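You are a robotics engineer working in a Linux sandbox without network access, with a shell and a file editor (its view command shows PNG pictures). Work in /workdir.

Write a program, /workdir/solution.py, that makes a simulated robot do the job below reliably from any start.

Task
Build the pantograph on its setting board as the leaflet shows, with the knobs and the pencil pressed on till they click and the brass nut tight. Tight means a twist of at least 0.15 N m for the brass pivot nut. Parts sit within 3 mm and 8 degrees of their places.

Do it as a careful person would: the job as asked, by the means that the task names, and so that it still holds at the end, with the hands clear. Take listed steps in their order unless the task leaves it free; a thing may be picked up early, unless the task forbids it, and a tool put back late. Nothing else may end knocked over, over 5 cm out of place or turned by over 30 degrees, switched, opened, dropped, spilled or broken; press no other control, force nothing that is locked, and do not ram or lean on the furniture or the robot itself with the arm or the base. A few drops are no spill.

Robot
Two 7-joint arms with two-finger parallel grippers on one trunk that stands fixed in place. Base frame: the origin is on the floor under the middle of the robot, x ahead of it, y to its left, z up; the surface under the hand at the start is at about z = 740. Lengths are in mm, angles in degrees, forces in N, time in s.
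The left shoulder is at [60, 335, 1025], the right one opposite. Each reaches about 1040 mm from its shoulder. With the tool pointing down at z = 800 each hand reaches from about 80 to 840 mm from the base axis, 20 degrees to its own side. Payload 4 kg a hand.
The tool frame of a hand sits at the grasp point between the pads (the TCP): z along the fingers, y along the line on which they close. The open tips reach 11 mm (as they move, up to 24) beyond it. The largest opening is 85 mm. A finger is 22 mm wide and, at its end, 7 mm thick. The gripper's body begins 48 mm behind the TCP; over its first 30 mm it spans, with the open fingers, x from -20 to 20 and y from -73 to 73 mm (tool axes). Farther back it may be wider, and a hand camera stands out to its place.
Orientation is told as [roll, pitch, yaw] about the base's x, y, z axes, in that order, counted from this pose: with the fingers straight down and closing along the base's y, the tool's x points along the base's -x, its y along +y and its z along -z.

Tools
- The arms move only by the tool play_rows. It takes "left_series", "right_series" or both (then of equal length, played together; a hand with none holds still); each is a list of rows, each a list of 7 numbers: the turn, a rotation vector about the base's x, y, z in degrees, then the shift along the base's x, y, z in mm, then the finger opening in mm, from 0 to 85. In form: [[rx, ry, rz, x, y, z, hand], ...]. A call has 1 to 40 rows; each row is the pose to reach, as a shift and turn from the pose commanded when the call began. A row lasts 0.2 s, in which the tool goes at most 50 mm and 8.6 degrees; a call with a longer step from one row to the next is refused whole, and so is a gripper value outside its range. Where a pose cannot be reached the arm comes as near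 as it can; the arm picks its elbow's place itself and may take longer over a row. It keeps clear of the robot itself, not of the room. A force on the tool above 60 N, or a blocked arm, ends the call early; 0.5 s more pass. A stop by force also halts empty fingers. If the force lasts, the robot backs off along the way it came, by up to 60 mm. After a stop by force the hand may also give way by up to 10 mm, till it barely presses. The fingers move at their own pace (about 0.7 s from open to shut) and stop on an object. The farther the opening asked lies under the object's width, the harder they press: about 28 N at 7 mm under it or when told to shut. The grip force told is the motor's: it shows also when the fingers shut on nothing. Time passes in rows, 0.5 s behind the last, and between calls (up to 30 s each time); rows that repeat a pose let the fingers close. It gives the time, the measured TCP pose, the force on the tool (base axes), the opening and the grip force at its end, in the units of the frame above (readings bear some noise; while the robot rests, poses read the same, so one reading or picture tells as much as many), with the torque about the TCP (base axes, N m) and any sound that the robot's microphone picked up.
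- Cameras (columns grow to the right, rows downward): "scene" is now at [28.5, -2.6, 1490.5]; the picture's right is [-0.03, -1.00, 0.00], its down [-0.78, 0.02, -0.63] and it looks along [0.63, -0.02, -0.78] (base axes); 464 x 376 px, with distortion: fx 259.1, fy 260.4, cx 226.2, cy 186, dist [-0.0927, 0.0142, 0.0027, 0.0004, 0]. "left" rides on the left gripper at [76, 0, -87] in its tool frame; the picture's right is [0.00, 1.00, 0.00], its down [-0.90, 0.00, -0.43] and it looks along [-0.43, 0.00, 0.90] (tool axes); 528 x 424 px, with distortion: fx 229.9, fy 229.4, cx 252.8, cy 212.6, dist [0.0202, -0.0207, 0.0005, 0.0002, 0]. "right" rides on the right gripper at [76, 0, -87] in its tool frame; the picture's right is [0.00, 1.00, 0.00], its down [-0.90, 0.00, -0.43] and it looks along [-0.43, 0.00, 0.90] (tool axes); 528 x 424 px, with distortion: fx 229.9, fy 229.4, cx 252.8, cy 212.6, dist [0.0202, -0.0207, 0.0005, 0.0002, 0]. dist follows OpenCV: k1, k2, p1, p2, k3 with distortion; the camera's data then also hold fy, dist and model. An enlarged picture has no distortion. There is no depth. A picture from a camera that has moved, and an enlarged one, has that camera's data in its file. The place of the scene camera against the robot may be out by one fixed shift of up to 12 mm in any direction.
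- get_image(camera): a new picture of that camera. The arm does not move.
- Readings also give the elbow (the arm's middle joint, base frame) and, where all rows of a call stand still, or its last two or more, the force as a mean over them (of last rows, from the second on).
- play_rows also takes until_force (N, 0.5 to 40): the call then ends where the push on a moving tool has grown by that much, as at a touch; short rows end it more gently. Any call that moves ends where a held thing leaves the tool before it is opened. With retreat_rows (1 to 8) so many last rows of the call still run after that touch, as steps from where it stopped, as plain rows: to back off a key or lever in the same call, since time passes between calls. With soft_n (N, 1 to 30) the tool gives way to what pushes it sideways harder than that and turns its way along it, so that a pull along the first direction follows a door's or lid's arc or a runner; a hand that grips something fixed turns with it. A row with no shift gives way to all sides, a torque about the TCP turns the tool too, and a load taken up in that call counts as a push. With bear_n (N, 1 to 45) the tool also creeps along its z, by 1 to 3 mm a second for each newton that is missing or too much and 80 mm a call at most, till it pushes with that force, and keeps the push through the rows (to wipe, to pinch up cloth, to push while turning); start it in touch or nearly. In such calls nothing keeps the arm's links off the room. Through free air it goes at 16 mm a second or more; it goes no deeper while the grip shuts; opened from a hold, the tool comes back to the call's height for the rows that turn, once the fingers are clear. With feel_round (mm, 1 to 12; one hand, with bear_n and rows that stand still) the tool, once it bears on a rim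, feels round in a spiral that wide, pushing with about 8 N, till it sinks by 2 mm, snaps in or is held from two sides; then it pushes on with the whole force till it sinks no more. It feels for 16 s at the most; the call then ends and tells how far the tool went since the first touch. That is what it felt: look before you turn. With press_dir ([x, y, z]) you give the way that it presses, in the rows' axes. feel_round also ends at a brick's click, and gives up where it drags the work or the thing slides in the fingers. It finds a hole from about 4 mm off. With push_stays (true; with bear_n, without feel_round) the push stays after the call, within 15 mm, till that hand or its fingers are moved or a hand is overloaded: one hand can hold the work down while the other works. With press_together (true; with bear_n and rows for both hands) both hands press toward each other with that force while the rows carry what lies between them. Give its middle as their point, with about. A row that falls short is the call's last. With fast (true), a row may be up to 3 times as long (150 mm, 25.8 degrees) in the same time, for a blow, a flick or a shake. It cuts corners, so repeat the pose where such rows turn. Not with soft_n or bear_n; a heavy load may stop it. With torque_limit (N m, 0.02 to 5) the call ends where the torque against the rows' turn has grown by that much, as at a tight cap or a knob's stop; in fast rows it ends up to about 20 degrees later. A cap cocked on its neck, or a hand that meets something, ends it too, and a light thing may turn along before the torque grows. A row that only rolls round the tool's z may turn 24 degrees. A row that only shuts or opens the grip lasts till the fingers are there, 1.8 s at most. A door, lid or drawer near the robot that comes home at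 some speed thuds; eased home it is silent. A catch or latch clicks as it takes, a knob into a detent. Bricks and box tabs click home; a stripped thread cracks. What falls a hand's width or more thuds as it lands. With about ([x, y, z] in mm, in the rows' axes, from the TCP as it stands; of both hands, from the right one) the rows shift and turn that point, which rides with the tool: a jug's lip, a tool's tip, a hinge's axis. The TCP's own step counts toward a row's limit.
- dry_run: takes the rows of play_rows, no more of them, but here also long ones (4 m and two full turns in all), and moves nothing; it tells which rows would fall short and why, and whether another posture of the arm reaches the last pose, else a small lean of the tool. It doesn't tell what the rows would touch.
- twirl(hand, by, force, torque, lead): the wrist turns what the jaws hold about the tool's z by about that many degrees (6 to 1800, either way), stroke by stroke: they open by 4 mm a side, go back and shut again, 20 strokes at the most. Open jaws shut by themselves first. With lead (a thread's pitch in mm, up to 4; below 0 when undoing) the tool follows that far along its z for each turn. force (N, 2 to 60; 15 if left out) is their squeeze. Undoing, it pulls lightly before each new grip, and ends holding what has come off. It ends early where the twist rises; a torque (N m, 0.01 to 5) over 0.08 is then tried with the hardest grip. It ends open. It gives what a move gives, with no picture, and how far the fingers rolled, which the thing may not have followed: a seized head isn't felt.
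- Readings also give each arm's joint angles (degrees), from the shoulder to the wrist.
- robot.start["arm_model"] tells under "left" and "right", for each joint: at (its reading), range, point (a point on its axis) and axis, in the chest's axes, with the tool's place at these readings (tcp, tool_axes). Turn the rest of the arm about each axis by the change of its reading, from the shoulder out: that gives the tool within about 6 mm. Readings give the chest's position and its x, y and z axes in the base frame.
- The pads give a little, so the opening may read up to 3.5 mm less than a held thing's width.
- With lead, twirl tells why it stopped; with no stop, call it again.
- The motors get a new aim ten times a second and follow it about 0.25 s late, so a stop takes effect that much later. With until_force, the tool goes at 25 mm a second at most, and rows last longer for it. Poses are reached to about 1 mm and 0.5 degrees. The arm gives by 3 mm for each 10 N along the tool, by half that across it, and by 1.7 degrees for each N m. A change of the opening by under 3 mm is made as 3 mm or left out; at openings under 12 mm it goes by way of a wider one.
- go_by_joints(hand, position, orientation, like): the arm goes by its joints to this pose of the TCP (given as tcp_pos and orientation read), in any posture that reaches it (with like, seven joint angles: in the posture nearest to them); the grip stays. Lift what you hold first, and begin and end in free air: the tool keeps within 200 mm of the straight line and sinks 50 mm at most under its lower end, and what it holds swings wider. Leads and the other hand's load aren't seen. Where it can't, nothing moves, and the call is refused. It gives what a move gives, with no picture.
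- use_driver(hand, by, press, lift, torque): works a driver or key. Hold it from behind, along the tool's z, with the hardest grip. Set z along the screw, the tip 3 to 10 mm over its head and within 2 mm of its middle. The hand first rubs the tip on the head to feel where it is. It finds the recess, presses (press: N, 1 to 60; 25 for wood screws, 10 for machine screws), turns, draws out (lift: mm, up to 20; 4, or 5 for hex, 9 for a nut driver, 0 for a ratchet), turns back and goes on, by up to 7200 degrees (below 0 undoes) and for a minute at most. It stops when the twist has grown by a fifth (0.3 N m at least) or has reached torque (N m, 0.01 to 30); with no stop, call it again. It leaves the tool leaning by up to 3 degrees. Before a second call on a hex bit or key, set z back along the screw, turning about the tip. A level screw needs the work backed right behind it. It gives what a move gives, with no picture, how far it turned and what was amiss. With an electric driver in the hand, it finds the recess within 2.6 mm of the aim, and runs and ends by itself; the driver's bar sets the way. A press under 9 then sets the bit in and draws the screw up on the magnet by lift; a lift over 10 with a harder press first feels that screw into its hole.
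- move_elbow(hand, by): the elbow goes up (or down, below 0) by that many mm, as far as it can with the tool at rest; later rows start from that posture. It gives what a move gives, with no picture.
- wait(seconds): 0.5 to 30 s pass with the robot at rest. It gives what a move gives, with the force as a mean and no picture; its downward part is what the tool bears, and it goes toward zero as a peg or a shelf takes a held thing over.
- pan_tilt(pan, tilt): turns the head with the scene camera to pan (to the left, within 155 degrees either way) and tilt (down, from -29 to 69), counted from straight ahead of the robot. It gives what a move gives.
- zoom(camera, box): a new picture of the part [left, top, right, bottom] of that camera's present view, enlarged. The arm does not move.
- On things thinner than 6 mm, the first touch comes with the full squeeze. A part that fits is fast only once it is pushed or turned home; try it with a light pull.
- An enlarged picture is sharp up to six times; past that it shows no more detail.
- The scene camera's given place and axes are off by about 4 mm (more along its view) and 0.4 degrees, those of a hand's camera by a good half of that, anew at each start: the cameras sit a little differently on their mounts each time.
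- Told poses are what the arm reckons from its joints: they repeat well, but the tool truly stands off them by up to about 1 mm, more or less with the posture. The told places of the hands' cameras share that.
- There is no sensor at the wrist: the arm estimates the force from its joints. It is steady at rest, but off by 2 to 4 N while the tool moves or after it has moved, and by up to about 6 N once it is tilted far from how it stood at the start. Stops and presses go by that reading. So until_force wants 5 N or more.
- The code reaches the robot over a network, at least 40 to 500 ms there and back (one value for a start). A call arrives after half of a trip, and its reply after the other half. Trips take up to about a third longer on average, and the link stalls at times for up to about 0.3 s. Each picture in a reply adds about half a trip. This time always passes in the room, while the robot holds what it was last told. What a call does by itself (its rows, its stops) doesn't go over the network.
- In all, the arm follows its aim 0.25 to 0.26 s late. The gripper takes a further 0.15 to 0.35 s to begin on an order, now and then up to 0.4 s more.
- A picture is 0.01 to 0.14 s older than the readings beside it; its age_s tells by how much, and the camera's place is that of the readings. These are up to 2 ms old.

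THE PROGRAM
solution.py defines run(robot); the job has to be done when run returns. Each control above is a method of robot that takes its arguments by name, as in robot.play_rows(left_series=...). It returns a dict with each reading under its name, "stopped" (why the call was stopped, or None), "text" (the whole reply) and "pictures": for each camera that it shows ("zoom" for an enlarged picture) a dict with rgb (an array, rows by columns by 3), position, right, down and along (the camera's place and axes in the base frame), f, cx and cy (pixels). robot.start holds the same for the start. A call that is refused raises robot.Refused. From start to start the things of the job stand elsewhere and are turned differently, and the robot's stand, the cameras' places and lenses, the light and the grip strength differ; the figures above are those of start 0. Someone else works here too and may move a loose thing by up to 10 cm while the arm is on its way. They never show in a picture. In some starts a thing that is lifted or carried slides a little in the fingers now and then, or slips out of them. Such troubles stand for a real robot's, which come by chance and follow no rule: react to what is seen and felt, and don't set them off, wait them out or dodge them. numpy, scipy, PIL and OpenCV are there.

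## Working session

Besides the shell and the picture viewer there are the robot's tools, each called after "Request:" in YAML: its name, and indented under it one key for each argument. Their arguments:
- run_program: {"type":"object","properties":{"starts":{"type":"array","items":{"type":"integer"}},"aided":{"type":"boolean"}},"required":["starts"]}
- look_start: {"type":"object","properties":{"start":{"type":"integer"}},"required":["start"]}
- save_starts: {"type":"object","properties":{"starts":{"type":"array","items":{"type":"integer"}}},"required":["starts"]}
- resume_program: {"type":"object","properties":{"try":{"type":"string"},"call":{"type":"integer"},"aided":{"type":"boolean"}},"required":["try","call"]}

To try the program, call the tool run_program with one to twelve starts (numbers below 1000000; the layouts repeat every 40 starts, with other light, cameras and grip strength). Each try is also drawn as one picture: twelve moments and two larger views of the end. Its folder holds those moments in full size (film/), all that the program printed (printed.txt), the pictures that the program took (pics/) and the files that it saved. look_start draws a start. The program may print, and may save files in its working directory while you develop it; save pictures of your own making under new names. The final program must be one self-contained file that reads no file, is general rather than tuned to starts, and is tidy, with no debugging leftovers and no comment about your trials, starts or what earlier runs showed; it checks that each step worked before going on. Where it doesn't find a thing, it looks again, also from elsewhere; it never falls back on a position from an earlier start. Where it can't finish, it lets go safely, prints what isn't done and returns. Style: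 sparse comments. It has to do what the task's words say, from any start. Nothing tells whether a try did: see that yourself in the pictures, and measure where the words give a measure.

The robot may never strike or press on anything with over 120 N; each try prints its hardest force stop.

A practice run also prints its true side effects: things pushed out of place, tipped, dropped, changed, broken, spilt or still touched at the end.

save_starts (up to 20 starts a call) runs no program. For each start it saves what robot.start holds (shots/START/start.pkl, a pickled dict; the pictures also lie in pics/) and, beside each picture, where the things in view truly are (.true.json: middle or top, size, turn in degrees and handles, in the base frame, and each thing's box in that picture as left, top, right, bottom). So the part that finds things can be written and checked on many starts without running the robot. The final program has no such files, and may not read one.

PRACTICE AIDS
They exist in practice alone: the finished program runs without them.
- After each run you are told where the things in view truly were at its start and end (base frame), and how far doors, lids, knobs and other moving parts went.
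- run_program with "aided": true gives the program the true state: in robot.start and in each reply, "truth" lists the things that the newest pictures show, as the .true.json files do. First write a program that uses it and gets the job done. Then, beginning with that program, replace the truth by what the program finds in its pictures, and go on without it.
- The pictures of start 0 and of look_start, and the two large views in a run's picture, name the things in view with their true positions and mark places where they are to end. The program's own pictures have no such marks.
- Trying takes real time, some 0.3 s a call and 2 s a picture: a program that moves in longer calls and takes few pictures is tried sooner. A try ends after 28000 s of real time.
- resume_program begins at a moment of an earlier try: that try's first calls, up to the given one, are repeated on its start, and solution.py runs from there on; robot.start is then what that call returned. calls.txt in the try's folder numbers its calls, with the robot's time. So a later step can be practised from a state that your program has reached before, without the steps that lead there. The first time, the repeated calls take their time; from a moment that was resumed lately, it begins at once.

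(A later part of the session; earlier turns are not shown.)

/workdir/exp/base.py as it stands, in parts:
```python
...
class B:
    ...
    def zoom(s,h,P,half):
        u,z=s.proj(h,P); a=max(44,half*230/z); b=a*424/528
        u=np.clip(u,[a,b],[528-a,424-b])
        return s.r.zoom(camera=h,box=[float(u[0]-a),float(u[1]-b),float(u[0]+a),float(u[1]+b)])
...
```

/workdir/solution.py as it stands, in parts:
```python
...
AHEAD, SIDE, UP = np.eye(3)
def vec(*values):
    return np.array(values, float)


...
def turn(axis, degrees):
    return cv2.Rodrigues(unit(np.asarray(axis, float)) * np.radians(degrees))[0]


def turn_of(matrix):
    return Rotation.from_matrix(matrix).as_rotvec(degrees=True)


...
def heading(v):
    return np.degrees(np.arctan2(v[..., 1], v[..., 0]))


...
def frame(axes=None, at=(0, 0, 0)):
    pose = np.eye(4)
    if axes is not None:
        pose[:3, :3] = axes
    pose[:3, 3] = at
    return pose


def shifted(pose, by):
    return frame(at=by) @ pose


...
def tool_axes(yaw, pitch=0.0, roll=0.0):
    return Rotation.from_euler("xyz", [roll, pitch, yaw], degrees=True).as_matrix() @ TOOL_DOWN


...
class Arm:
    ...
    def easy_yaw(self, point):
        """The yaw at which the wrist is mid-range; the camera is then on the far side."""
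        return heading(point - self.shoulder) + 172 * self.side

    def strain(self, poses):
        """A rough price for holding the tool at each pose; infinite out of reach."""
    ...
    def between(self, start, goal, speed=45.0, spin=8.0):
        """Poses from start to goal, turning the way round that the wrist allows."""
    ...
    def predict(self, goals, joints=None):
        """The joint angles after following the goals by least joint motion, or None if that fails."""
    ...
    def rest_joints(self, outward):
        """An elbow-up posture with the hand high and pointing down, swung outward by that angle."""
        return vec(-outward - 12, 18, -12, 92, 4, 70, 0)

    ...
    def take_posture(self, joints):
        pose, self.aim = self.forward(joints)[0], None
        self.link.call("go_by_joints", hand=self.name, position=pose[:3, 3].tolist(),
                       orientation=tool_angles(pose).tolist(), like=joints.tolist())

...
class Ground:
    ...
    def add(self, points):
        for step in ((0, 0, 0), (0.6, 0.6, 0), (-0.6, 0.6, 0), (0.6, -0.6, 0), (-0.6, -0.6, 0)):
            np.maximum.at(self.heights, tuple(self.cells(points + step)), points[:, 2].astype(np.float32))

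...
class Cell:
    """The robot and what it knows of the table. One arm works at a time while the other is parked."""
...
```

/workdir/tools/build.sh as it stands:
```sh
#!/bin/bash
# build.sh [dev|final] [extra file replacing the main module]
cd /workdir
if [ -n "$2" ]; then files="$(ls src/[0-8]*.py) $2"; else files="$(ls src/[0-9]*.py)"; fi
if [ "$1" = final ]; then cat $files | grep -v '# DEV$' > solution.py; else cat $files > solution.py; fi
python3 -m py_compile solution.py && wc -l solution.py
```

View /workdir/runs/030_start31/film.png

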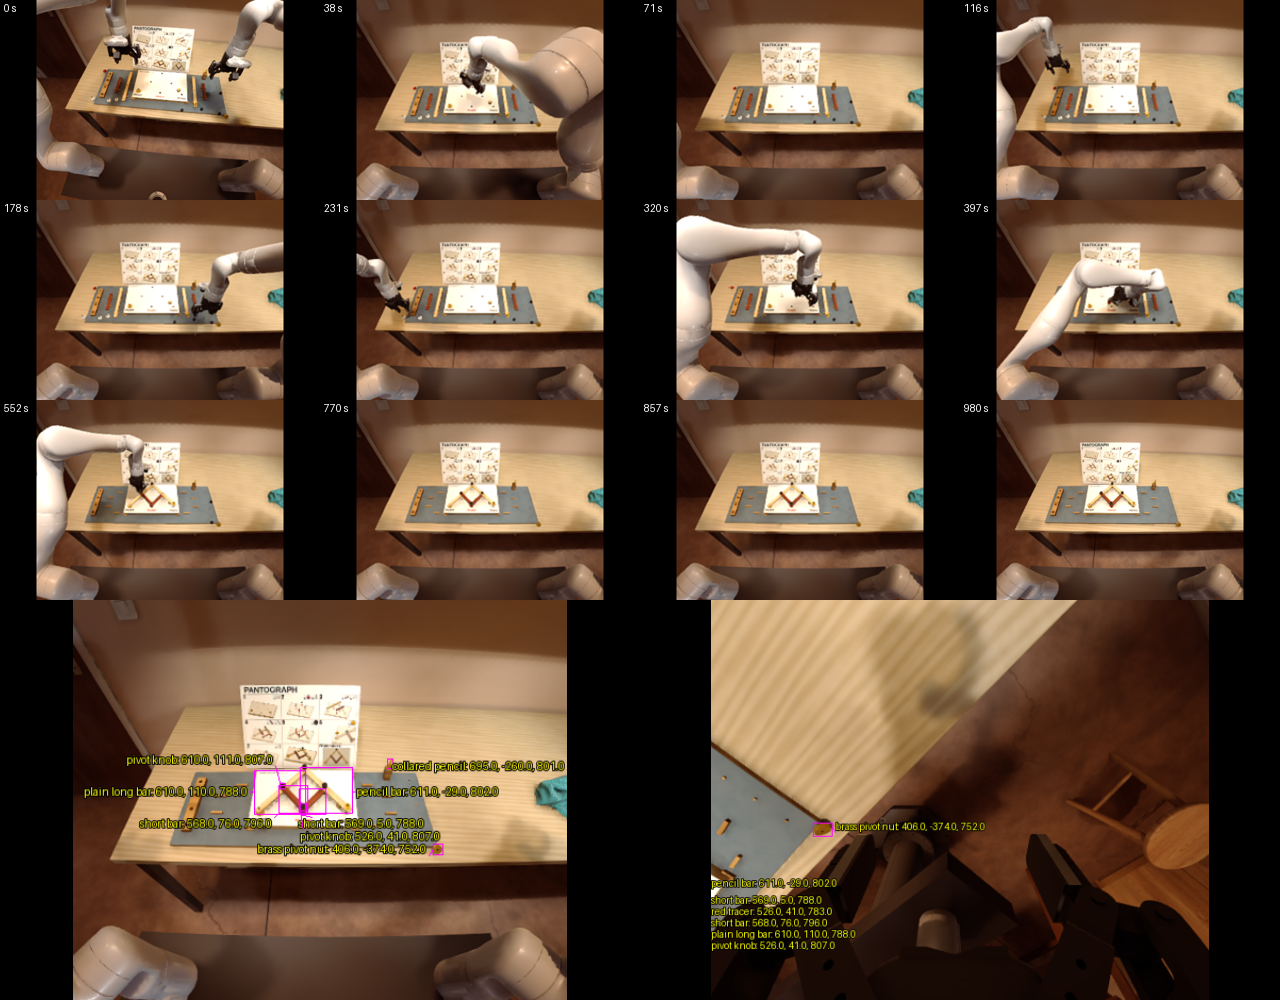

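View /workdir/runs/030_start26/film.png

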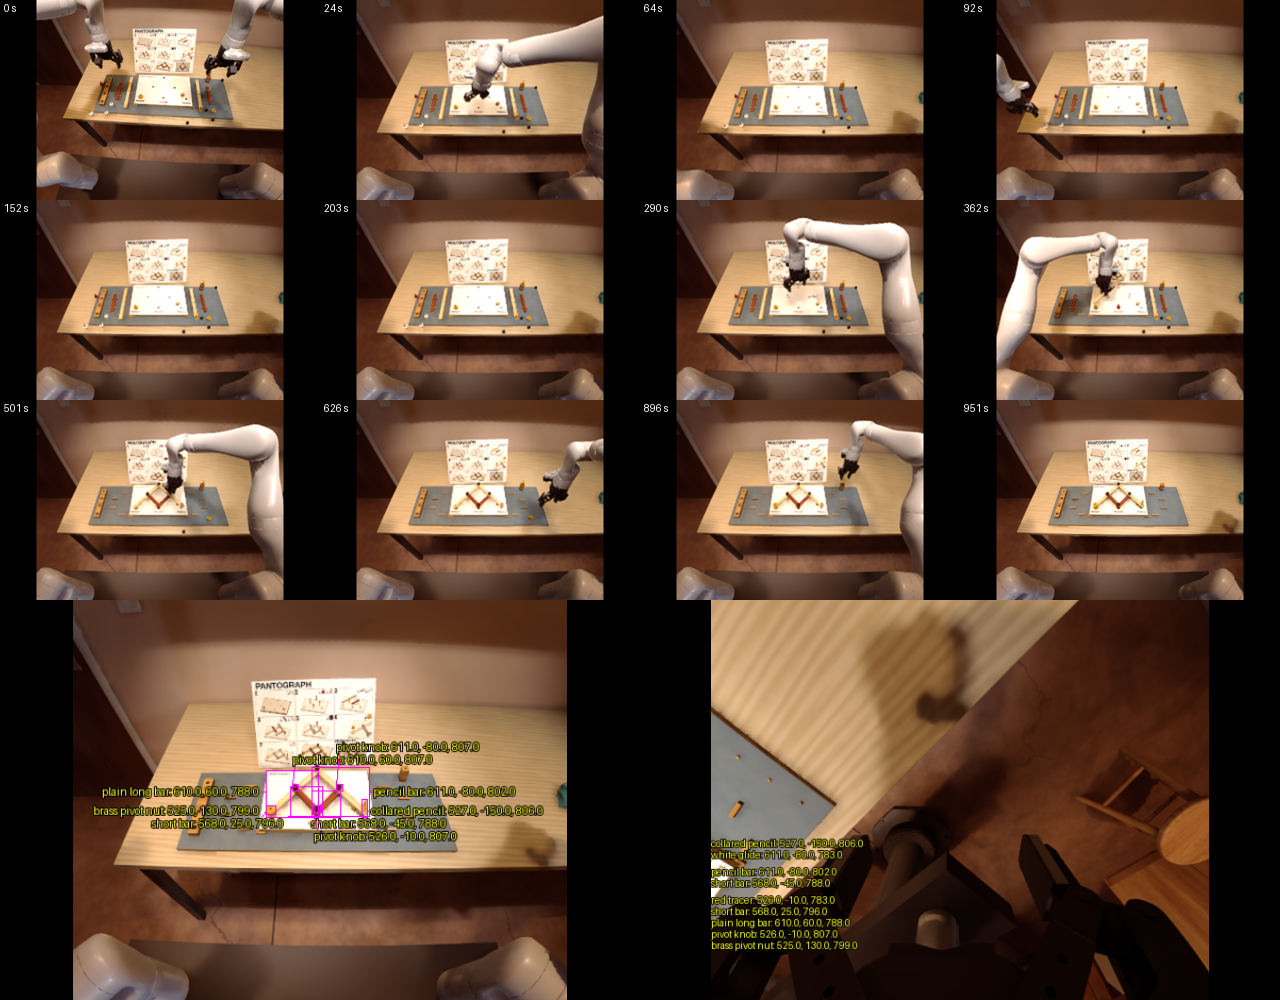

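```bash
cd /workdir && cp -r src exp/src_030 && ls runs/030_start31 && wc -l runs/030_start31/calls.txt && tail -150 runs/030_start31/calls.txt | cut -c1-200
```

```text
calls.txt
film
film.png
pics
printed.txt
solution.py
492 runs/030_start31/calls.txt
343 637.1 s play_rows
344 639.1 s play_rows
345 641.5 s play_rows
346 643.9 s play_rows
347 645.5 s play_rows
348 650.6 s play_rows
349 652.7 s go_by_joints
350 658.6 s play_rows
351 659.6 s play_rows
352 661.1 s play_rows
353 666.7 s play_rows
354 668.9 s go_by_joints
355 669.2 s zoom
356 672.0 s play_rows
357 672.3 s zoom
358 674.5 s play_rows
359 674.8 s zoom
360 678.4 s play_rows
361 678.7 s zoom
362 681.2 s play_rows
363 681.5 s zoom
364 686.7 s play_rows
365 692.5 s play_rows
366 693.5 s play_rows
367 694.9 s play_rows
368 700.6 s play_rows
369 702.6 s go_by_joints
370 702.9 s zoom
371 705.7 s play_rows
372 706.0 s zoom
373 708.2 s play_rows
374 708.5 s zoom
375 712.2 s play_rows
376 712.5 s zoom
377 715.0 s play_rows
378 715.3 s zoom
379 720.3 s play_rows
380 722.4 s go_by_joints
381 728.2 s play_rows
382 729.2 s play_rows
383 730.7 s play_rows
384 736.5 s play_rows
385 738.5 s go_by_joints
386 738.8 s zoom
387 741.5 s play_rows
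388 741.8 s zoom
389 744.0 s play_rows
390 744.3 s zoom
391 747.8 s play_rows
392 748.1 s zoom
393 750.6 s play_rows
394 750.9 s zoom
395 756.1 s play_rows
396 762.1 s play_rows
397 763.1 s play_rows
398 764.5 s play_rows
399 770.2 s play_rows
400 772.2 s go_by_joints
401 772.5 s zoom
402 775.3 s play_rows
403 775.6 s zoom
404 777.8 s play_rows
405 778.1 s zoom
406 781.5 s play_rows
407 781.8 s zoom
408 784.4 s play_rows
409 784.7 s zoom
410 789.9 s play_rows
411 792.0 s go_by_joints
412 797.8 s play_rows
413 798.8 s play_rows
414 800.1 s play_rows
415 805.8 s play_rows
416 806.1 s zoom
417 808.9 s play_rows
418 809.2 s zoom
419 811.3 s play_rows
420 811.6 s zoom
421 815.1 s play_rows
422 815.4 s zoom
423 817.9 s play_rows
424 818.2 s zoom
425 823.4 s play_rows
426 829.1 s play_rows
427 830.1 s play_rows
428 831.5 s play_rows
429 837.1 s play_rows
430 839.6 s go_by_joints
431 839.9 s zoom
432 842.6 s play_rows
433 842.9 s zoom
434 845.1 s play_rows
435 845.4 s zoom
436 848.8 s play_rows
437 849.1 s zoom
438 851.7 s play_rows
439 852.0 s zoom
440 857.2 s play_rows
441 859.2 s go_by_joints
442 865.0 s play_rows
443 866.0 s play_rows
444 867.4 s play_rows
445 873.2 s play_rows
446 875.2 s go_by_joints
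447 875.5 s zoom
448 878.3 s play_rows
449 878.6 s zoom
450 880.9 s play_rows
451 881.2 s zoom
452 884.6 s play_rows
453 885.0 s zoom
454 887.5 s play_rows
455 887.8 s zoom
456 892.8 s play_rows
457 898.7 s play_rows
458 899.7 s play_rows
459 901.1 s play_rows
460 906.7 s play_rows
461 908.8 s go_by_joints
462 909.1 s zoom
463 911.9 s play_rows
464 912.2 s zoom
465 914.6 s play_rows
466 914.9 s zoom
467 918.4 s play_rows
468 918.7 s zoom
469 921.2 s play_rows
470 921.5 s zoom
471 927.4 s play_rows
472 930.2 s go_by_joints
473 936.0 s play_rows
474 937.0 s play_rows
475 938.4 s play_rows
476 943.9 s play_rows
477 946.0 s go_by_joints
478 946.3 s zoom
479 949.1 s play_rows
480 949.4 s zoom
481 951.6 s play_rows
482 951.9 s zoom
483 955.7 s play_rows
484 956.0 s zoom
485 958.5 s play_rows
486 958.8 s zoom
487 963.9 s play_rows
488 969.7 s play_rows
489 970.7 s play_rows
490 972.1 s play_rows
491 977.8 s play_rows
492 979.9 s go_by_joints
```

```bash
cd /workdir && cat src/70_plan.py; ls runs/030_start26/film; ls runs/030_start26/pics | tail -5
```

```text
Plan = collections.namedtuple("Plan", "price arm pick place target width opening")
HOVER = 45.0


def slanted(slant):
    """Tool axes in a part's frame for both sides of the camera: closing along y, leaning from -z toward x."""
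    axes = turn(SIDE, -slant) @ TOOL_DOWN
    return axes, axes @ turn(UP, 180)


@functools.lru_cache(maxsize=None)
def holds_of(shape):
    """All ways to hold a shape: tool poses in its frame, with their widths, slants and prices."""
    holds = []
    for (contact, radius, price), slant, offset in itertools.product(shape.grips, shape.slants, shape.offsets):
        tip, wider = tip_of(2 * radius), shape.skin[np.abs(shape.skin[:, 1]) > radius + 0.3]
        for axes, depth in itertools.product(slanted(slant), np.arange(-3, 11, 1.5)):
            tool = frame(axes, contact.mean(0) + axes @ (offset, 0, depth - tip))
            pads, others = apply(inverse(tool), contact), apply(inverse(tool), wider)
            covered = np.clip(np.minimum(11 - np.abs(pads[:, 0]), tip - pads[:, 2]) / 4, 0, 1).sum()
            if covered > 7 and not np.any((np.abs(others[:, 0]) < 13) & (others[:, 2] < tip + 2)):
                hidden = behind_gripper(visible_edges(shape, inverse(tool), CAMERA_AT)[0], CAMERA_AT, 2 * radius)
                flaws = 45 / min(covered, 24) + abs(offset) / 5 + 8 * hidden.mean() ** 2
                holds.append((tool, 2.0 * radius, slant, price + flaws))
    if isinstance(shape, Bar):
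        holds += [(rolled(roll) @ tool, width, slant, price) for roll, width in ((90, 8.0), (180, 20.0), (270, 8.0))
                  for tool, _, slant, price in holds if abs(tool[0, 3]) < 80]
    elif shape.faces:
        bottom, top, clear = shape.faces
        for spin, axes, offset in itertools.product(shape.spins[[-2, -1, 0, 1, 2]], slanted(90), shape.offsets):
            axes = spin[:3, :3] @ axes @ turn(UP, 90)
            at = ((bottom + top) / 2 - shape.half) * UP + axes @ (offset, 0, -clear - tip_of(top - bottom))
            holds.append((frame(axes, at), top - bottom, 90, 9 + abs(offset) / 5))
            if _DEV["axial"]: holds[-1] = holds[-1][:3] + (holds[-1][3] - 12,)  # DEV
    return [np.array(column) for column in zip(*holds)]


def tool_prices(arm, ground, tools, widths):
    """The price of the arm's posture at each tool pose, and the least that the fingertips' room adds to it."""
    tilt = angle(tools[..., :3, 2], -UP)
    across = excess(arm.side * (arm.shoulder[1] - tools[..., 1, 3]), 480) / 60
    posture = np.where(tilt < 63, arm.strain(tools) + (tilt / 30) ** 2 + across, np.inf)
    corners = np.array([[(x, y * (w / 2 + 3), tip_of(w), 1) for x in (-11, 11) for y in (-1, 1)] for w in widths])
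    heights = ground.over(corners @ np.swapaxes(tools, -1, -2)[..., :3], 1)
    return posture, clearance_price(heights.min(-1))


def roomiest(ground, tools, posture, least, width):
    """The few cheapest of the tool poses, as (price, index, opening)."""
    found = []
    for i in np.argsort(posture + least)[:14]:
        if np.isfinite(posture[i] + least[i]) and len(found) < 4:
            price, opening = min((ground.squeeze(tools[i], (width, width + gap)) + extra, width + gap)
                                 for gap, extra in (((13, 0), (7, 1)) if width else ((0, 0),)))
            if np.isfinite(price):
                found.append((posture[i] + price, i, opening))
    return found


def carry_poses(arm, ground, part, pick, place, width):
    """The waypoints of a pick and place, from above the part on."""
    load = apply(inverse(pick) @ part.pose, part.shape.skin[::5])
    return [pick] + route(arm, ground, pick, place, [width], load)


def reachable(arm, ground, part, pick, place, width):
    try:
        way = [shifted(pick, (HOVER + 15) * UP)] + carry_poses(arm, ground, part, pick, place, width)
    except Trouble:
        return False
    return arm.predict(way, arm.rest_joints(0)) is not None


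def best_plan(arms, ground, part, targets, extras, slant_limit=180, doubt=0):
    """The cheapest way to take the part to one of the target poses, or None. Doubt varies the choice of hold."""
    tools, widths, slants, prices = holds_of(part.shape)
    prices = prices + np.random.default_rng(doubt).uniform(0, min(doubt, 3), len(prices))
    allowed = np.abs(slants) <= slant_limit
    tools, widths, slants, prices = tools[allowed], widths[allowed], slants[allowed], prices[allowed]
    picks, places = (part.pose @ part.shape.spins)[:, None] @ tools, targets[:, None] @ tools
    queue = []
    for arm in arms:
        at_pick, at_place = tool_prices(arm, ground, picks, widths), tool_prices(arm, ground, places, widths)
        at_place = at_place[0] + extras[:, None], at_place[1]
        bounds = prices + sum(at_pick).min(0) + sum(at_place).min(0, initial=np.inf)
        queue += [(bounds[h], arm, h, at_pick, at_place) for h in np.flatnonzero(np.isfinite(bounds))]
    best, failed = None, set()
    for bound, arm, h, at_pick, at_place in sorted(queue, key=lambda entry: entry[0])[:400]:
        if best and bound > best.price - 0.2:
            break
        starts = roomiest(ground, picks[:, h], *(a[:, h] for a in at_pick), widths[h])
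        ends = roomiest(ground, places[:, h], *(a[:, h] for a in at_place), widths[h]) if starts else []
        for (first, i, opening), (last, j, release) in sorted(itertools.product(starts, ends),
                                                             key=lambda pair: pair[0][0] + pair[1][0]):
            price, key = prices[h] + first + last, (arm.name, tools[h, :3, 0].round(2).tobytes(), i, j)
            if key in failed or best and price >= best.price or len(failed) > 150:
                continue
            if reachable(arm, ground, part, picks[i, h], places[j, h], widths[h]):
                best = Plan(price, arm, picks[i, h], places[j, h], targets[j], widths[h], (opening, release))
            else:
                failed.add(key)
    return best


def best_stance(arms, ground, tools, extras, width):
    """The cheapest of these tool poses for one of the arms, as (arm, index, opening)."""
    options = []
    for arm in arms:
        posture, least = (prices[:, 0] for prices in tool_prices(arm, ground, tools[:, None], [width]))
        options += [(price, arm, i, opening)
                    for price, i, opening in roomiest(ground, tools, posture + extras, least, width)]
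    for _, arm, i, opening in sorted(options, key=lambda option: option[0]):
        if arm.predict([shifted(tools[i], HOVER * UP), tools[i]], arm.rest_joints(0)) is not None:
            return arm, i, opening
    raise Trouble("there is no room for the hand")


def fingertips_on(arms, ground, tops, prices):
    """The arm and the tool pose that best lay the shut fingertips on one of these points."""
    leans = np.repeat(np.arange(-30, 31, 10), 24)
    stances = [level_pose(0, 0, 0, yaw) @ frame(tool_axes(0, lean)) @ frame(at=(np.clip(lean, -9, 9), 0, -tip_of(0)))
               for lean, yaw in zip(leans, itertools.cycle(range(0, 360, 15)))]
    tools = np.vstack([shifted(stances, top) for top in tops])
    arm, i, _ = best_stance(arms, ground, tools, np.add.outer(prices, np.abs(leans) / 15).ravel(), 0)
    return arm, tools[i]


def best_drag(arms, ground, part, doubt):
    """How to slide a part along the ground to where it can be taken, as (arm, tool pose, shift)."""
    shape, skin = part.shape, apply(part.pose, part.shape.skin)
    spots = np.vstack([apply(part.pose, contact.mean(0)) + 5 * np.vstack([0 * UP, circle(6)])
                       for contact, _, _ in shape.grips[:7 if isinstance(shape, Bar) else 1]])
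    tops = [vec(*spot[:2], skin[np.linalg.norm((skin - spot)[:, :2], axis=1) < 9, 2].max()) for spot in spots]
    chance = np.random.default_rng(doubt).uniform(0, min(doubt, 3), 100)
    prices = np.linalg.norm(spots - spots[0], axis=1) / 20 + chance[:len(spots)]
    arm, tool = fingertips_on(arms, ground, tops, prices)

    def sunk(shift):
        return (ground.over(skin + shift, 1) < -3).sum()

    lengthwise = heading(part.pose[:3, 0 if isinstance(shape, Bar) else 2])
    options = []
    for k, way in enumerate(turn(UP, lengthwise + yaw)[:, 0] for yaw in range(0, 360, 30)):
        for length in range(3, 91, 3):
            shift = length * way
            if (sunk(shift) > 1.1 * sunk(0) + 8 or ground.over(part.at + shift, -3) > ground.over(part.at, -3) + 3
                    or not np.isfinite(ground.squeeze(shifted(tool, shift), [0]))):
                break
            if length in (12, 24, 48, 90) and arm.predict([tool, shifted(tool, shift)], arm.rest_joints(0)) is not None:
                moved = Part(shape, shifted(part.pose, shift))
                plan = best_plan(arms, ground, moved, moved.pose @ shape.spins, np.zeros(len(shape.spins)))
                price = plan.price + length / 20 if plan else 99 - length / 20
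                options.append((price + chance[-k], shift))
    if not options:
        raise Trouble(f"the {NAMES[shape]} can be neither taken nor slid")
    note("  drags", [(round(p), s[:2].round().tolist()) for p, s in sorted(options, key=lambda o: o[0])[:5]])  # DEV
    return arm, tool, min(options, key=lambda option: option[0])[1]


def places_on_rests(ground, shape):
    """Poses for a bar on its rests, with prices. One that is held by its faces is set aslant, so that it tips flat."""
    poses, prices = [], []
    stances = [(0, 0), (180, 15)] + [(way * roll, roll / 2 - 14) for roll in (40, 48, 56) for way in (-1, 1)]
    rests = [(-25, 290, 0)] if shape is SHORT_BAR else [(-25, 225, 0), (-44, 290, 6)]
    for (x, y, extra), side, yaw, (roll, price), rise in itertools.product(rests, (-1, 1), (0, 180), stances, (0, 3.5)):
        pose = level_pose(x, side * y, np.abs(rolled(roll)[2, :3]) @ shape.extent - 12 + rise, yaw) @ rolled(roll)
        if ground.over(apply(pose, shape.skin), 3).min() > -1:
            poses.append(pose)
            prices.append(price + extra + rise / 3)
    return np.reshape(poses, (-1, 4, 4)), np.array(prices)


def places_to_hand_over():
    """Poses for a bar upright in the air, with a face toward either arm."""
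    poses = [level_pose(x, 0, 210, yaw) @ pitched(pitch) for x in (-60, 0) for yaw in (-90, 90) for pitch in (-90, 90)]
    return np.array(poses), np.zeros(len(poses))


def is_new_for(part, pose):
    return angle(pose[:3, 2], part.pose[:3, 2]) > 35 or np.linalg.norm(pose[:3, 3] - part.at) > 40


def resting_places(fitter, ground, part):
    """Poses to set a part down in, with prices that tell how well the fitting arm can take it on from there."""
    shape, spots, chosen = part.shape, [], []
    if isinstance(shape, Bar):
        poses, prices = places_on_rests(ground, shape)
        new = np.array([is_new_for(part, pose) for pose in poses], bool)
        return poses[new], prices[new]
    for at, room in ground.open_spots():
        if room > shape.reach + 5:
            ease = fitter.strain(frame(tool_axes(fitter.easy_yaw(at)), at + 35 * UP))
            spots.append((min(ease, 9) + np.linalg.norm(at - part.at) / 250 + excess(45, room) / 8, at))
    for price, at in sorted(spots, key=lambda spot: spot[0]):
        if len(chosen) < 5 and all(np.linalg.norm(at - other) > 80 for _, other in chosen):
            chosen.append((price, at))
    squat = shape in (KNOB, NUT)
    stances = [(0, 0), (15, 0.5), (28, 1.2), (90, 6), (104, 7), (180, 14)] if squat else [(90, 3)]
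    if shape in (GLIDE, TRACER):
        stances.append((0, 9 * (part.tilt > 45)))
    poses, prices = [], []
    for (price, at), (tilt, extra), yaw in itertools.product(chosen, stances, range(0, 360, 30)):
        pose = frame(turn(UP, yaw) @ turn(SIDE, tilt))
        pose[:3, 3] = at - apply(pose, shape.skin)[:, 2].min() * UP
        if tilt >= 90:
            onward = fitter.strain(pose @ frame(slanted(45)[int(squat)]))
            extra += min(9, onward) + 6 * part.moves * (part.tilt < 135)
        if is_new_for(part, pose):
            poses += [pose, shifted(pose, 3 * UP)]
            prices += [price + extra, price + extra + 1.2]
    return np.reshape(poses, (-1, 4, 4)), np.array(prices)
00_0s.png
01_24s.png
02_64s.png
03_92s.png
04_152s.png
05_203s.png
06_290s.png
07_362s.png
08_501s.png
09_626s.png
10_896s.png
11_951s.png
496_zoom.png
499_zoom.json
499_zoom.png
501_zoom.json
501_zoom.png
```

```bash
cd /workdir && cat src/55_world.py src/05_dev.py
```

```text
def fixed_boxes():
    """The tray with its furniture, as (x0, x1, y0, y1, top)."""
    boxes = [(-180, 130, -420, 420, TRAY), (-120, 120, -175, 175, 0),
             (-135, 85, 360, 390, -2), (89, 111, -311, -289, 36)]
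    for side in (-1, 1):
        boxes += [(x - 4, x + 4, side * y - 19, side * y + 19, -12)
                  for x, y in ((-110, 225), (60, 225), (-60, 290), (10, 290))]
        boxes += [(x - 14, x + 14, side * 170 - 14, side * 170 + 14, -10) for x in (-115, 115)]
    return np.array(boxes + [(x - 3, x + 3, -388, -382, -15) for x in np.linspace(-135, 95, 5)], float)


FIXED = fixed_boxes()
WELLS = [(x, 375, 6.5, -18) for x in (-115, -55, 5, 65)] + [(100, -300, 4, -19)]
WELLS += [(x, y, HOLE_RADIUS, -16) for x, y, _ in HOLES]
HOLDER_AT = vec(100, -300, 36)
IN_HOLDER = frame(at=HOLDER_AT + (PENCIL.half - 53.4) * UP)
LOOSE_TOP = TRAY + 2 * GLIDE.half
REST_AT = PENCIL_AT + 0.305 * (RIGHT_AT - PENCIL_AT)
ON_BOARD = [apply(level_pose(*REST_AT, heading(RIGHT_AT - PENCIL_AT)), box_points((-8, -9, 0), (8, 9, 20), 2)),
            POST.skin + PIVOT_AT + POST.half * UP]
SKIN_OF_HAND = np.vstack([box_points(low, high, 11) for low, high in HAND_BOXES])


class Part:
    """A part of the kit whose pose is known."""

    def __init__(self, shape, pose):
        self.shape, self.pose = shape, pose
        self.step, self.fast, self.moves = None, False, 0

    @property
    def at(self):
        return self.pose[:3, 3]

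    @property
    def tilt(self):
        return angle(self.pose[:3, 2], UP)


class Ground:
    """A map of heights over the table, bare at first. A leaflet that was not found may be anywhere behind the tray."""

    CORNER, CELLS = vec(-420, -800), (900, 1600)

    def __init__(self, leaflet=None):
        self.heights = np.full(self.CELLS, TABLE, np.float32)
        for x0, x1, y0, y1, top in FIXED:
            (i0, j0), (i1, j1) = self.cells(np.array([[x0, y0], [x1, y1]])).T
            np.maximum(self.heights[i0:i1, j0:j1], top, out=self.heights[i0:i1, j0:j1])
        for x, y, radius, bottom in WELLS:
            cv2.circle(self.heights, self.cells(vec(x, y))[::-1].tolist(), int(radius), bottom, -1)
        for points in ON_BOARD:
            self.add(points)
        foot, span = (level_pose(135, 0, TABLE, 0), 620) if leaflet is None else (leaflet, LEAFLET.width + 10)
        x, y = np.moveaxis((np.dstack(np.indices(self.CELLS)) + self.CORNER - foot[:2, 3]) @ foot[:2, :2], -1, 0)
        slope = np.minimum(TABLE + LEAFLET.rise * (x + 4), 245) - 999 * (np.abs(y) > span / 2)
        self.heights = np.maximum(self.heights, slope).astype(np.float32)
        self.bare, self.parts, self.grown = self, [], {}

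    def under(self, parts):
        """The same ground with these parts on it."""
        ground = copy.copy(self)
        ground.heights, ground.parts, ground.grown = self.heights.copy(), parts, {}
        for part in sorted(parts, key=lambda part: part.at[2]):
            ground.add(apply(part.pose, part.shape.skin))
            if part.shape is PENCIL_BAR and part.step:
                cv2.circle(ground.heights, self.cells(PENCIL_AT)[::-1].tolist(), 3, -16, -1)
        return ground

    def cells(self, points):
        index = np.round(points[..., :2] - self.CORNER).astype(int)
        return np.moveaxis(np.clip(index, 0, np.array(self.CELLS) - 1), -1, 0)

    def add(self, points):
        for step in ((0, 0, 0), (0.6, 0.6, 0), (-0.6, 0.6, 0), (0.6, -0.6, 0), (-0.6, -0.6, 0)):
            np.maximum.at(self.heights, tuple(self.cells(points + step)), points[:, 2].astype(np.float32))

    def over(self, points, margin=0):
        """How high the points are over the highest thing within the margin, or the lowest if that is negative."""
        if margin not in self.grown:
            form = cv2.MORPH_ELLIPSE if margin < 6 else cv2.MORPH_RECT
            disc = cv2.getStructuringElement(form, (2 * abs(margin) + 1,) * 2)
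            self.grown[margin] = (cv2.dilate if margin > 0 else cv2.erode)(self.heights, disc)
        return points[..., 2] - self.grown[margin][tuple(self.cells(points))]

    def hides(self, points, eye):
        along = points[..., None, :] + unit(eye - points)[..., None, :] * SIGHT_STEPS[5:, None]
        return (self.over(along, -1) < -1.5).any(-1)

    def bears(self, shape, pose):
        """Whether a part could rest there, neither afloat nor sunk into anything."""
        skin, core = apply(pose, shape.skin), apply(pose, shape.skin[::9] / 2)
        if self.over(skin, 4).min() > 5 or np.percentile(self.bare.over(skin, -4), 2) < -4.5:
            return False
        inside = [part.shape.contains(apply(inverse(part.pose), core)) for part in self.parts]
        return np.any(inside + [self.bare.over(core) < -1], 0).mean() < 0.3

    def squeeze(self, tool, openings):
        """A price for how little room the gripper has at a pose; infinite where it would touch."""
        if self.over(apply(tool, SKIN_OF_HAND), 10).min() < 6:
            return np.inf
        fingers = apply(tool, np.vstack([skin_of_fingers(round(w)) for w in openings]))
        return min(price + clearance_price(self.over(fingers, margin).min())
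                   for margin, price in ((5, 0.0), (3, 1.0), (2, 3.0), (1, 7.0)))

    def open_spots(self):
        """Level places on the tray and the board, as (point, distance to the nearest edge)."""
        level = cv2.morphologyEx(self.heights, cv2.MORPH_GRADIENT, np.ones((3, 3))) < 0.5
        room = cv2.distanceTransform(level.astype(np.uint8), cv2.DIST_L2, 3)
        grid = np.stack(np.meshgrid(np.arange(-170, 121, 10.0), np.arange(-410, 411, 10.0)), -1).reshape(-1, 2)
        index = tuple(self.cells(grid))
        return [(vec(*xy, z), float(r)) for xy, z, r in zip(grid, self.heights[index], room[index])
                if r > 19 and (abs(z) < 0.1 or abs(z - TRAY) < 0.1)]


def clearance_price(height):
    return np.where(height > 1.2, 0.8 * excess(3.5, height), np.inf)


@functools.lru_cache(maxsize=None)
def skin_of_fingers(opening):
    boxes = finger_boxes(opening)
    points = np.vstack([box_points(low, high, 3 if high[2] > tip_of(opening) - 1 else 6) for low, high in boxes])
    return points[points[:, 2] > -50]


def route(arm, ground, start, goal, openings, load=np.empty((0, 3))):
    """Waypoints up, across and down, as low as is safe. The load is given as points in the tool frame."""
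    sweep = np.linspace(min(openings), max(openings), 1 + int(np.ceil(np.ptp(openings) / 30)))
    hand = np.vstack([skin_of_fingers(round(opening))[::3] for opening in sweep] + [SKIN_OF_HAND[::2]])
    droop = np.r_[np.zeros(len(hand)), 4 + 0.1 * np.linalg.norm(load, axis=1)][:, None] * UP
    points = np.vstack([hand, load])

    def free(first, last):
        swept = np.array([apply(pose, points) - droop for pose in [first] + arm.between(first, last, 15, 5)])
        return swept[..., 2].min() > LOOSE_TOP + 6 and ground.over(swept, 12).min() > 8

    if np.linalg.norm((goal - start)[:2, 3]) < 4 and np.abs(goal - start)[:3, :3].max() < 0.03:
        return [goal]
    for height in min(start[2, 3], goal[2, 3]) + np.r_[0:90:10, 90:300:25]:
        first, last = (shifted(pose, excess(height, pose[2, 3]) * UP) for pose in (start, goal))
        if free(first, last):
            return [p for p, end in ((first, start), (last, goal)) if p[2, 3] > end[2, 3] + 1] + [goal]
    raise Trouble("there is no free way")
import pickle as _pickle  # DEV
import numpy as _np  # DEV
_np.set_printoptions(precision=2, suppress=True, linewidth=220)  # DEV
_LOG = {"link": None}  # DEV
def note(*a):  # DEV
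    t = _LOG["link"].state["time"] if _LOG["link"] else 0  # DEV
    a = [round(float(x), 2) if isinstance(x, (float, _np.floating)) else x for x in a]  # DEV
    with open("log.txt", "a") as f: print(f"{t:6.1f} #{_LOG.get('n', 0)}", *a, file=f)  # DEV
def keep(tag, views, **more):  # DEV
    d = [dict(rgb=v.rgb, focal=v.focal, centre=v.centre, eye=v.eye, axes=v.axes, told=v.told, tool=getattr(v, "tool", None), opening=getattr(v, "opening", None)) for v in views]  # DEV
    with open("data.pkl", "ab") as f: _pickle.dump(dict(tag=tag, views=d, time=_LOG["link"].state["time"], **more), f)  # DEV
_DEV = dict(drop=0.0, axial=False, bars=False, seed=5, shove=False)  # DEV
def _sabotage(cell, plan, step):  # DEV
    rng = _DEV.setdefault("rng", _np.random.default_rng(int(abs(cell.link.robot.start["left_tcp_pos"][0]) * 10 + abs(cell.link.robot.start["right_tcp_pos"][1]) * 1000) + _DEV.get("seed", 0)))  # DEV
    bar = _DEV["bars"] and isinstance(step.shape, Bar)  # DEV
    if _DEV.get(step.name, 0) > bar * (step.shape is PENCIL_BAR) or not bar and rng.random() >= _DEV["drop"] * (2 if step.shape is PENCIL else 1): return  # DEV
    _DEV[step.name] = _DEV.get(step.name, 0) + 1; arm = plan.arm  # DEV
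    way = cell.way(arm, shifted(plan.place, (step.travel + 18) * UP))  # DEV
    if arm.predict(way) is None: return  # DEV
    poses = sum((arm.between(a, b, 28) for a, b in zip([arm.pose] + way, way)), [])  # DEV
    k = int(rng.integers(min(3, len(poses) - 1), len(poses)))  # DEV
    arm.move(*[w for w in way if any(abs(w - p).max() < 1e-3 for p in poses[:k])], poses[k])  # DEV
    if bar and rng.random() < 0.75:  # DEV
        up = shifted(arm.pose, 25 * UP); tilted = up @ rolled(rng.choice([-1, 1]) * rng.uniform(50, 80))  # DEV
        if arm.predict([up, tilted]) is not None and cell.ground().over(apply(tilted, SKIN_OF_HAND), 10).min() > 5: arm.move(up, tilted)  # DEV
    note("SABOTAGE", step.name, arm.pose[:3, 3], tool_angles(arm.pose)); arm.fingers(arm.width + 30); arm.stay(3); arm.fingers(0)  # DEV
    raise Trouble("sabotage")  # DEV
def _why(): return __import__("sys").exc_info()[1]  # DEV
def _shove(cell, step):  # DEV
    if not _DEV.get("shove"): return  # DEV
    rng = _DEV.setdefault("rng2", _np.random.default_rng(int(abs(cell.link.robot.start["left_tcp_pos"][0]) * 10) + _DEV.get("seed", 0)))  # DEV
    when = _DEV.setdefault("when", [leaflet_steps()[int(i)].name for i in (rng.integers(1, 8), rng.integers(8, 14))])  # DEV
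    if step.name not in when: return  # DEV
    when.remove(step.name); side = int(rng.choice([-1, 1])); by = rng.choice([3, 5, 8, 15]); arm = cell.arms[int(side < 0)]  # DEV
    at = vec(rng.uniform(-85, 30), side * 190, -15)  # DEV
    tool = frame(tool_axes(180), at + tip_of(0) * UP)  # DEV
    try:  # DEV
        cell.go(arm, shifted(tool, 70 * UP), then=[tool]); arm.fingers(0); arm.feel(tool, 8)  # DEV
        arm.move(shifted(arm.pose, -side * (8 + by) * SIDE), speed=2); arm.move(shifted(arm.pose, side * 4 * SIDE), speed=2)  # DEV
    except Trouble: note("shove:", _why())  # DEV
    note("SABOTAGE shove", at, by, arm.force); arm.back_off(80)  # DEV
```

```bash
cd /workdir && cp solution.py exp/final_030.py && cat > exp/probe_reach.py <<'EOF'


def run(robot):
    cell = Cell(robot)
    for arm in cell.arms:
        arm.take_posture(arm.rest_joints(45))
    seen = set()
    for arm in cell.arms:
        arm.take_posture(arm.rest_joints(0))
        for x in (340, 400, 460, 520, 600, 700):
            line = []
            for y in (0, -80, -160, -240, -320, -400, -480):
                cellstr = ""
                for twist, lean in ((0, 0), (-70, 0), (70, 0), (0, 25), (0, -20)):
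                    at = vec(x, y * arm.side, 800)
                    bearing = turn(UP, heading(at - arm.shoulder))
                    goal = frame(turn(bearing[:, 1], -lean) @ tool_axes(arm.easy_yaw(at) + twist), at)
                    way = [shifted(goal, 120 * UP), goal]
                    mine = arm.predict(way) is not None and np.isfinite(arm.strain(goal))
                    if not mine:
                        cellstr += "."
                        continue
                    poses = arm.between(arm.pose, way[0], 60, 12) + arm.between(way[0], way[1], 60)
                    here = arm.pose
                    rows = [[*turn_of(p[:3, :3] @ here[:3, :3].T).tolist(), *(p[:3, 3] - here[:3, 3]).tolist(), 85] for p in poses]
                    try:
                        reply = robot.dry_run(**{f"{arm.name}_series": rows})
                        text = reply["text"]
                    except robot.Refused as why:
                        text = "REFUSED " + str(why)
                    key = "".join(c for c in text if not c.isdigit())[:400]
                    if key not in seen and len(seen) < 12:
                        seen.add(key)
                        print(arm.name, at, twist, lean, len(rows), text[:600])
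                    cellstr += "X" if "short" in text and "no row" not in text.lower() else "o"
                line.append(cellstr)
            print(arm.name, x, " ".join(line))
        arm.take_posture(arm.rest_joints(45))
EOF
tools/build.sh dev exp/probe_reach.py
python3 -c "
from PIL import Image
im=Image.open('runs/030_start26/pics/501_zoom.png'); print(im.size); im2=Image.open('runs/030_start26/pics/499_zoom.png')
W=Image.new('RGB',(im.size[0]*2,im.size[1])); W.paste(im,(0,0)); W.paste(im2,(im.size[0],0)); W.save('view/s26_end.png')"
```

```text
1978 solution.py
(528, 425)
```

Request:
run_program:
  starts: [31]
  aided: true

```text
start 31: the program ran to its end; ended at 84 s after 184 calls; force stops 0; side effects: none; picture: runs/031_start31/film.png
truly, at the start (base frame, mm): white glide middle [435.0, 355.0, 776.0], turned 176.0 degrees; white glide middle [444.0, 469.0, 764.0], turned 47.0 degrees; red tracer middle [700.0, 470.0, 753.0], turned 180.0 degrees; white glide middle [447.0, 308.0, 776.0], turned -127.0 degrees; plain long bar middle [570.0, 265.0, 764.0], turned -180.0 degrees; short bar middle [570.0, 330.0, 764.0], turned -180.0 degrees; pencil bar middle [570.0, -185.0, 770.0], turned -180.0 degrees; short bar middle [570.0, -250.0, 764.0], turned -180.0 degrees; pivot knob middle [420.0, -103.0, 759.0], turned -22.0 degrees; pivot knob middle [417.0, -332.0, 759.0], turned -83.0 degrees; pivot knob middle [438.0, -225.0, 759.0], turned -148.0 degrees; pivot knob middle [573.0, -365.0, 759.0], turned -138.0 degrees; brass pivot nut middle [406.0, -374.0, 752.0], turned 61.0 degrees; collared pencil middle [695.0, -260.0, 801.0], turned -90.0 degrees; setting board middle [595.0, 40.0, 776.0], turned -90.0 degrees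; pantograph parts board middle [570.0, 40.0, 774.0], turned -90.0 degrees
truly, at the end (base frame, mm): white glide middle [435.0, 355.0, 776.0], turned 176.0 degrees; white glide middle [444.0, 469.0, 764.0], turned 47.0 degrees; red tracer middle [700.0, 470.0, 753.0], turned 180.0 degrees; white glide middle [447.0, 308.0, 776.0], turned -127.0 degrees; plain long bar middle [570.0, 265.0, 764.0], turned -180.0 degrees; short bar middle [570.0, 330.0, 764.0], turned -180.0 degrees; pencil bar middle [570.0, -185.0, 770.0], turned -180.0 degrees; short bar middle [570.0, -250.0, 764.0], turned -180.0 degrees; pivot knob middle [420.0, -103.0, 759.0], turned -22.0 degrees; pivot knob middle [417.0, -332.0, 759.0], turned -83.0 degrees; pivot knob middle [438.0, -225.0, 759.0], turned -148.0 degrees; pivot knob middle [573.0, -365.0, 759.0], turned -138.0 degrees; brass pivot nut middle [406.0, -374.0, 752.0], turned 61.0 degrees; collared pencil middle [695.0, -260.0, 801.0], turned -90.0 degrees
left [340.   0. 800.] 0 0 9 every row is in reach
left 340 ooooo ooooo ooooo oooo. ...o. ...o. .....
left 400 ooooo ooooo oooo. oooo. ...o. ...o. .....
left 460 ooooo ooooo oooo. oooo. ...o. ...o. .....
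left 520 ooooo oooo. oooo. ...o. ...o. ..... .....
left 600 oooo. oooo. ...o. ...o. ..... ..... .....
left 700 ...o. ...o. ...o. ..... ..... ..... .....
right 340 ooooo ooooo ooooo oooo. ...o. ...o. .....
right 400 ooooo ooooo oooo. oooo. ...o. ...o. .....
right 460 ooooo ooooo oooo. oooo. ...o. ...o. .....
right 520 ooooo oooo. oooo. ...o. ...o. ..... .....
right 600 oooo. oooo. ...o. ...o. ..... ..... .....
right 700 ...o. ...o. ...o. ..... ..... ..... .....
```

View /workdir/view/s26_end.png

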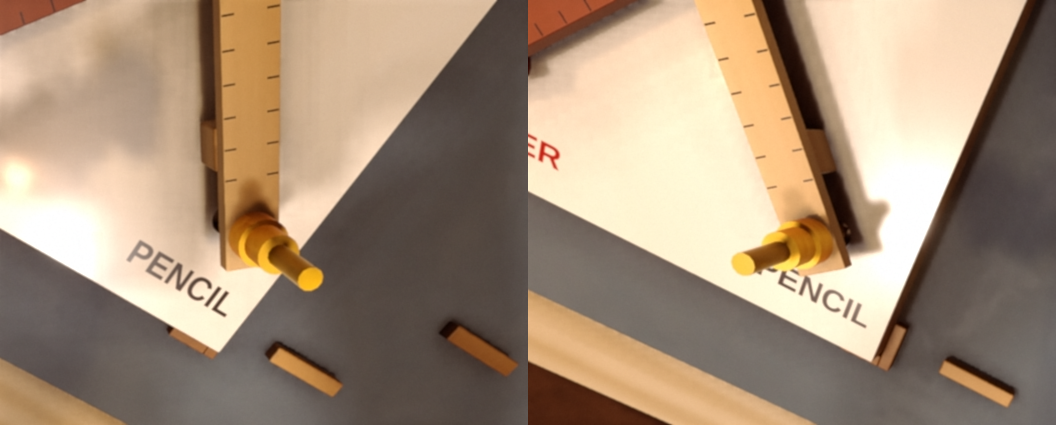

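```bash
cd /workdir && cat > exp/probe_text.py <<'EOF'


def run(robot):
    print(robot.start["text"][:2500])
EOF
tools/build.sh dev exp/probe_text.py
ls runs/030_start26/pics/*.png | tail -8
python3 -c "
from PIL import Image
import glob
f=sorted(glob.glob('runs/030_start26/pics/*zoom.png'))[-4:-2]
ims=[Image.open(x) for x in f]
W=Image.new('RGB',(ims[0].size[0]*2,ims[0].size[1]))
for i,im in enumerate(ims): W.paste(im,(i*ims[0].size[0],0))
W.save('view/s26_end2.png')"
```

```text
1944 solution.py
runs/030_start26/pics/471_zoom.png
runs/030_start26/pics/477_zoom.png
runs/030_start26/pics/484_zoom.png
runs/030_start26/pics/492_zoom.png
runs/030_start26/pics/494_zoom.png
runs/030_start26/pics/496_zoom.png
runs/030_start26/pics/499_zoom.png
runs/030_start26/pics/501_zoom.png
```

Request:
resume_program:
  try: "030_start31"
  call: 350

```text
start 31: the program ran to its end; ended at 659 s after 0 calls; force stops 0; side effects: none; picture: runs/032_start31/film.png
truly, at the start (base frame, mm): white glide middle [435.0, 355.0, 776.0], turned 176.0 degrees; white glide middle [444.0, 469.0, 764.0], turned 47.0 degrees; red tracer middle [700.0, 470.0, 753.0], turned 180.0 degrees; white glide middle [447.0, 308.0, 776.0], turned -127.0 degrees; plain long bar middle [570.0, 265.0, 764.0], turned -180.0 degrees; short bar middle [570.0, 330.0, 764.0], turned -180.0 degrees; pencil bar middle [570.0, -185.0, 770.0], turned -180.0 degrees; short bar middle [570.0, -250.0, 764.0], turned -180.0 degrees; pivot knob middle [420.0, -103.0, 759.0], turned -22.0 degrees; pivot knob middle [417.0, -332.0, 759.0], turned -83.0 degrees; pivot knob middle [438.0, -225.0, 759.0], turned -148.0 degrees; pivot knob middle [573.0, -365.0, 759.0], turned -138.0 degrees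; brass pivot nut middle [406.0, -374.0, 752.0], turned 61.0 degrees; collared pencil middle [695.0, -260.0, 801.0], turned -90.0 degrees; setting board middle [595.0, 40.0, 776.0], turned -90.0 degrees; pantograph parts board middle [570.0, 40.0, 774.0], turned -90.0 degrees
truly, at the end (base frame, mm): white glide middle [611.0, -29.0, 783.0], turned 130.0 degrees; white glide middle [610.0, 111.0, 783.0], turned 2.0 degrees; red tracer middle [526.0, 41.0, 783.0], turned -140.0 degrees; white glide middle [696.0, 40.0, 783.0], turned 98.0 degrees; plain long bar middle [610.0, 110.0, 788.0], turned 141.0 degrees; short bar middle [569.0, 5.0, 788.0], turned 140.0 degrees; pencil bar middle [611.0, -29.0, 802.0], turned -140.0 degrees; short bar middle [568.0, 76.0, 796.0], turned -141.0 degrees; pivot knob middle [696.0, 40.0, 807.0], turned 38.0 degrees; pivot knob middle [526.0, 41.0, 807.0], turned -69.0 degrees; pivot knob middle [610.0, 111.0, 807.0], turned -117.0 degrees; pivot knob middle [611.0, -29.0, 807.0], turned 176.0 degrees; brass pivot nut middle [406.0, -374.0, 752.0], turned 61.0 degrees; collared pencil middle [695.0, -260.0, 801.0], turned -90.0 degrees; setting board middle [595.0, 40.0, 776.0], turned -90.0 degrees; pantograph parts board middle [570.0, 40.0, 774.0], turned -90.0 degrees
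time: 658.6
left_tcp_pos: [383.2, -281.7, 847.5]
left_orientation: [0.2, 47.2, -179.9]
left_ft_force: [-2.7, 0.9, 2.6]
left_torque: [-0.23, 0.18, 0.01]
left_gripper_width: 44.4
left_grip_force: 0.0
left_joint angles: [68.5, 63.0, -28.4, 65.1, 78.4, 75.0, -119.2]
left_elbow: [203.1, -15.2, 1219.0]
left hand out of reach, approached as far as the arm can: row 22 (row 22: the arm would meet the other arm; short by 48.0 mm and 3.0 degrees)
right_tcp_pos: [343.6, -645.1, 1011.3]
right_orientation: [0.0, 0.4, 135.8]
right_ft_force: [0.5, -1.6, 0.3]
right_torque: [0.09, 0.11, 0.04]
right_gripper_width: 0.0
right_grip_force: 28.8
right_joint angles: [-55.7, 17.9, -10.1, 91.9, 3.2, 70.1, 0.8]
right_elbow: [128.0, -439.1, 1426.2]
left joints allow a turn about the tool's z of: [290.0, -50.0]
chest position: [0.0, -0.0, 1024.9]
chest axes: [[1.0, 0.0, 0.0], [0.0, 1.0, 0.0], [0.0, 0.0, 1.0]]
head pan, tilt: [0.0, 52.1]
```

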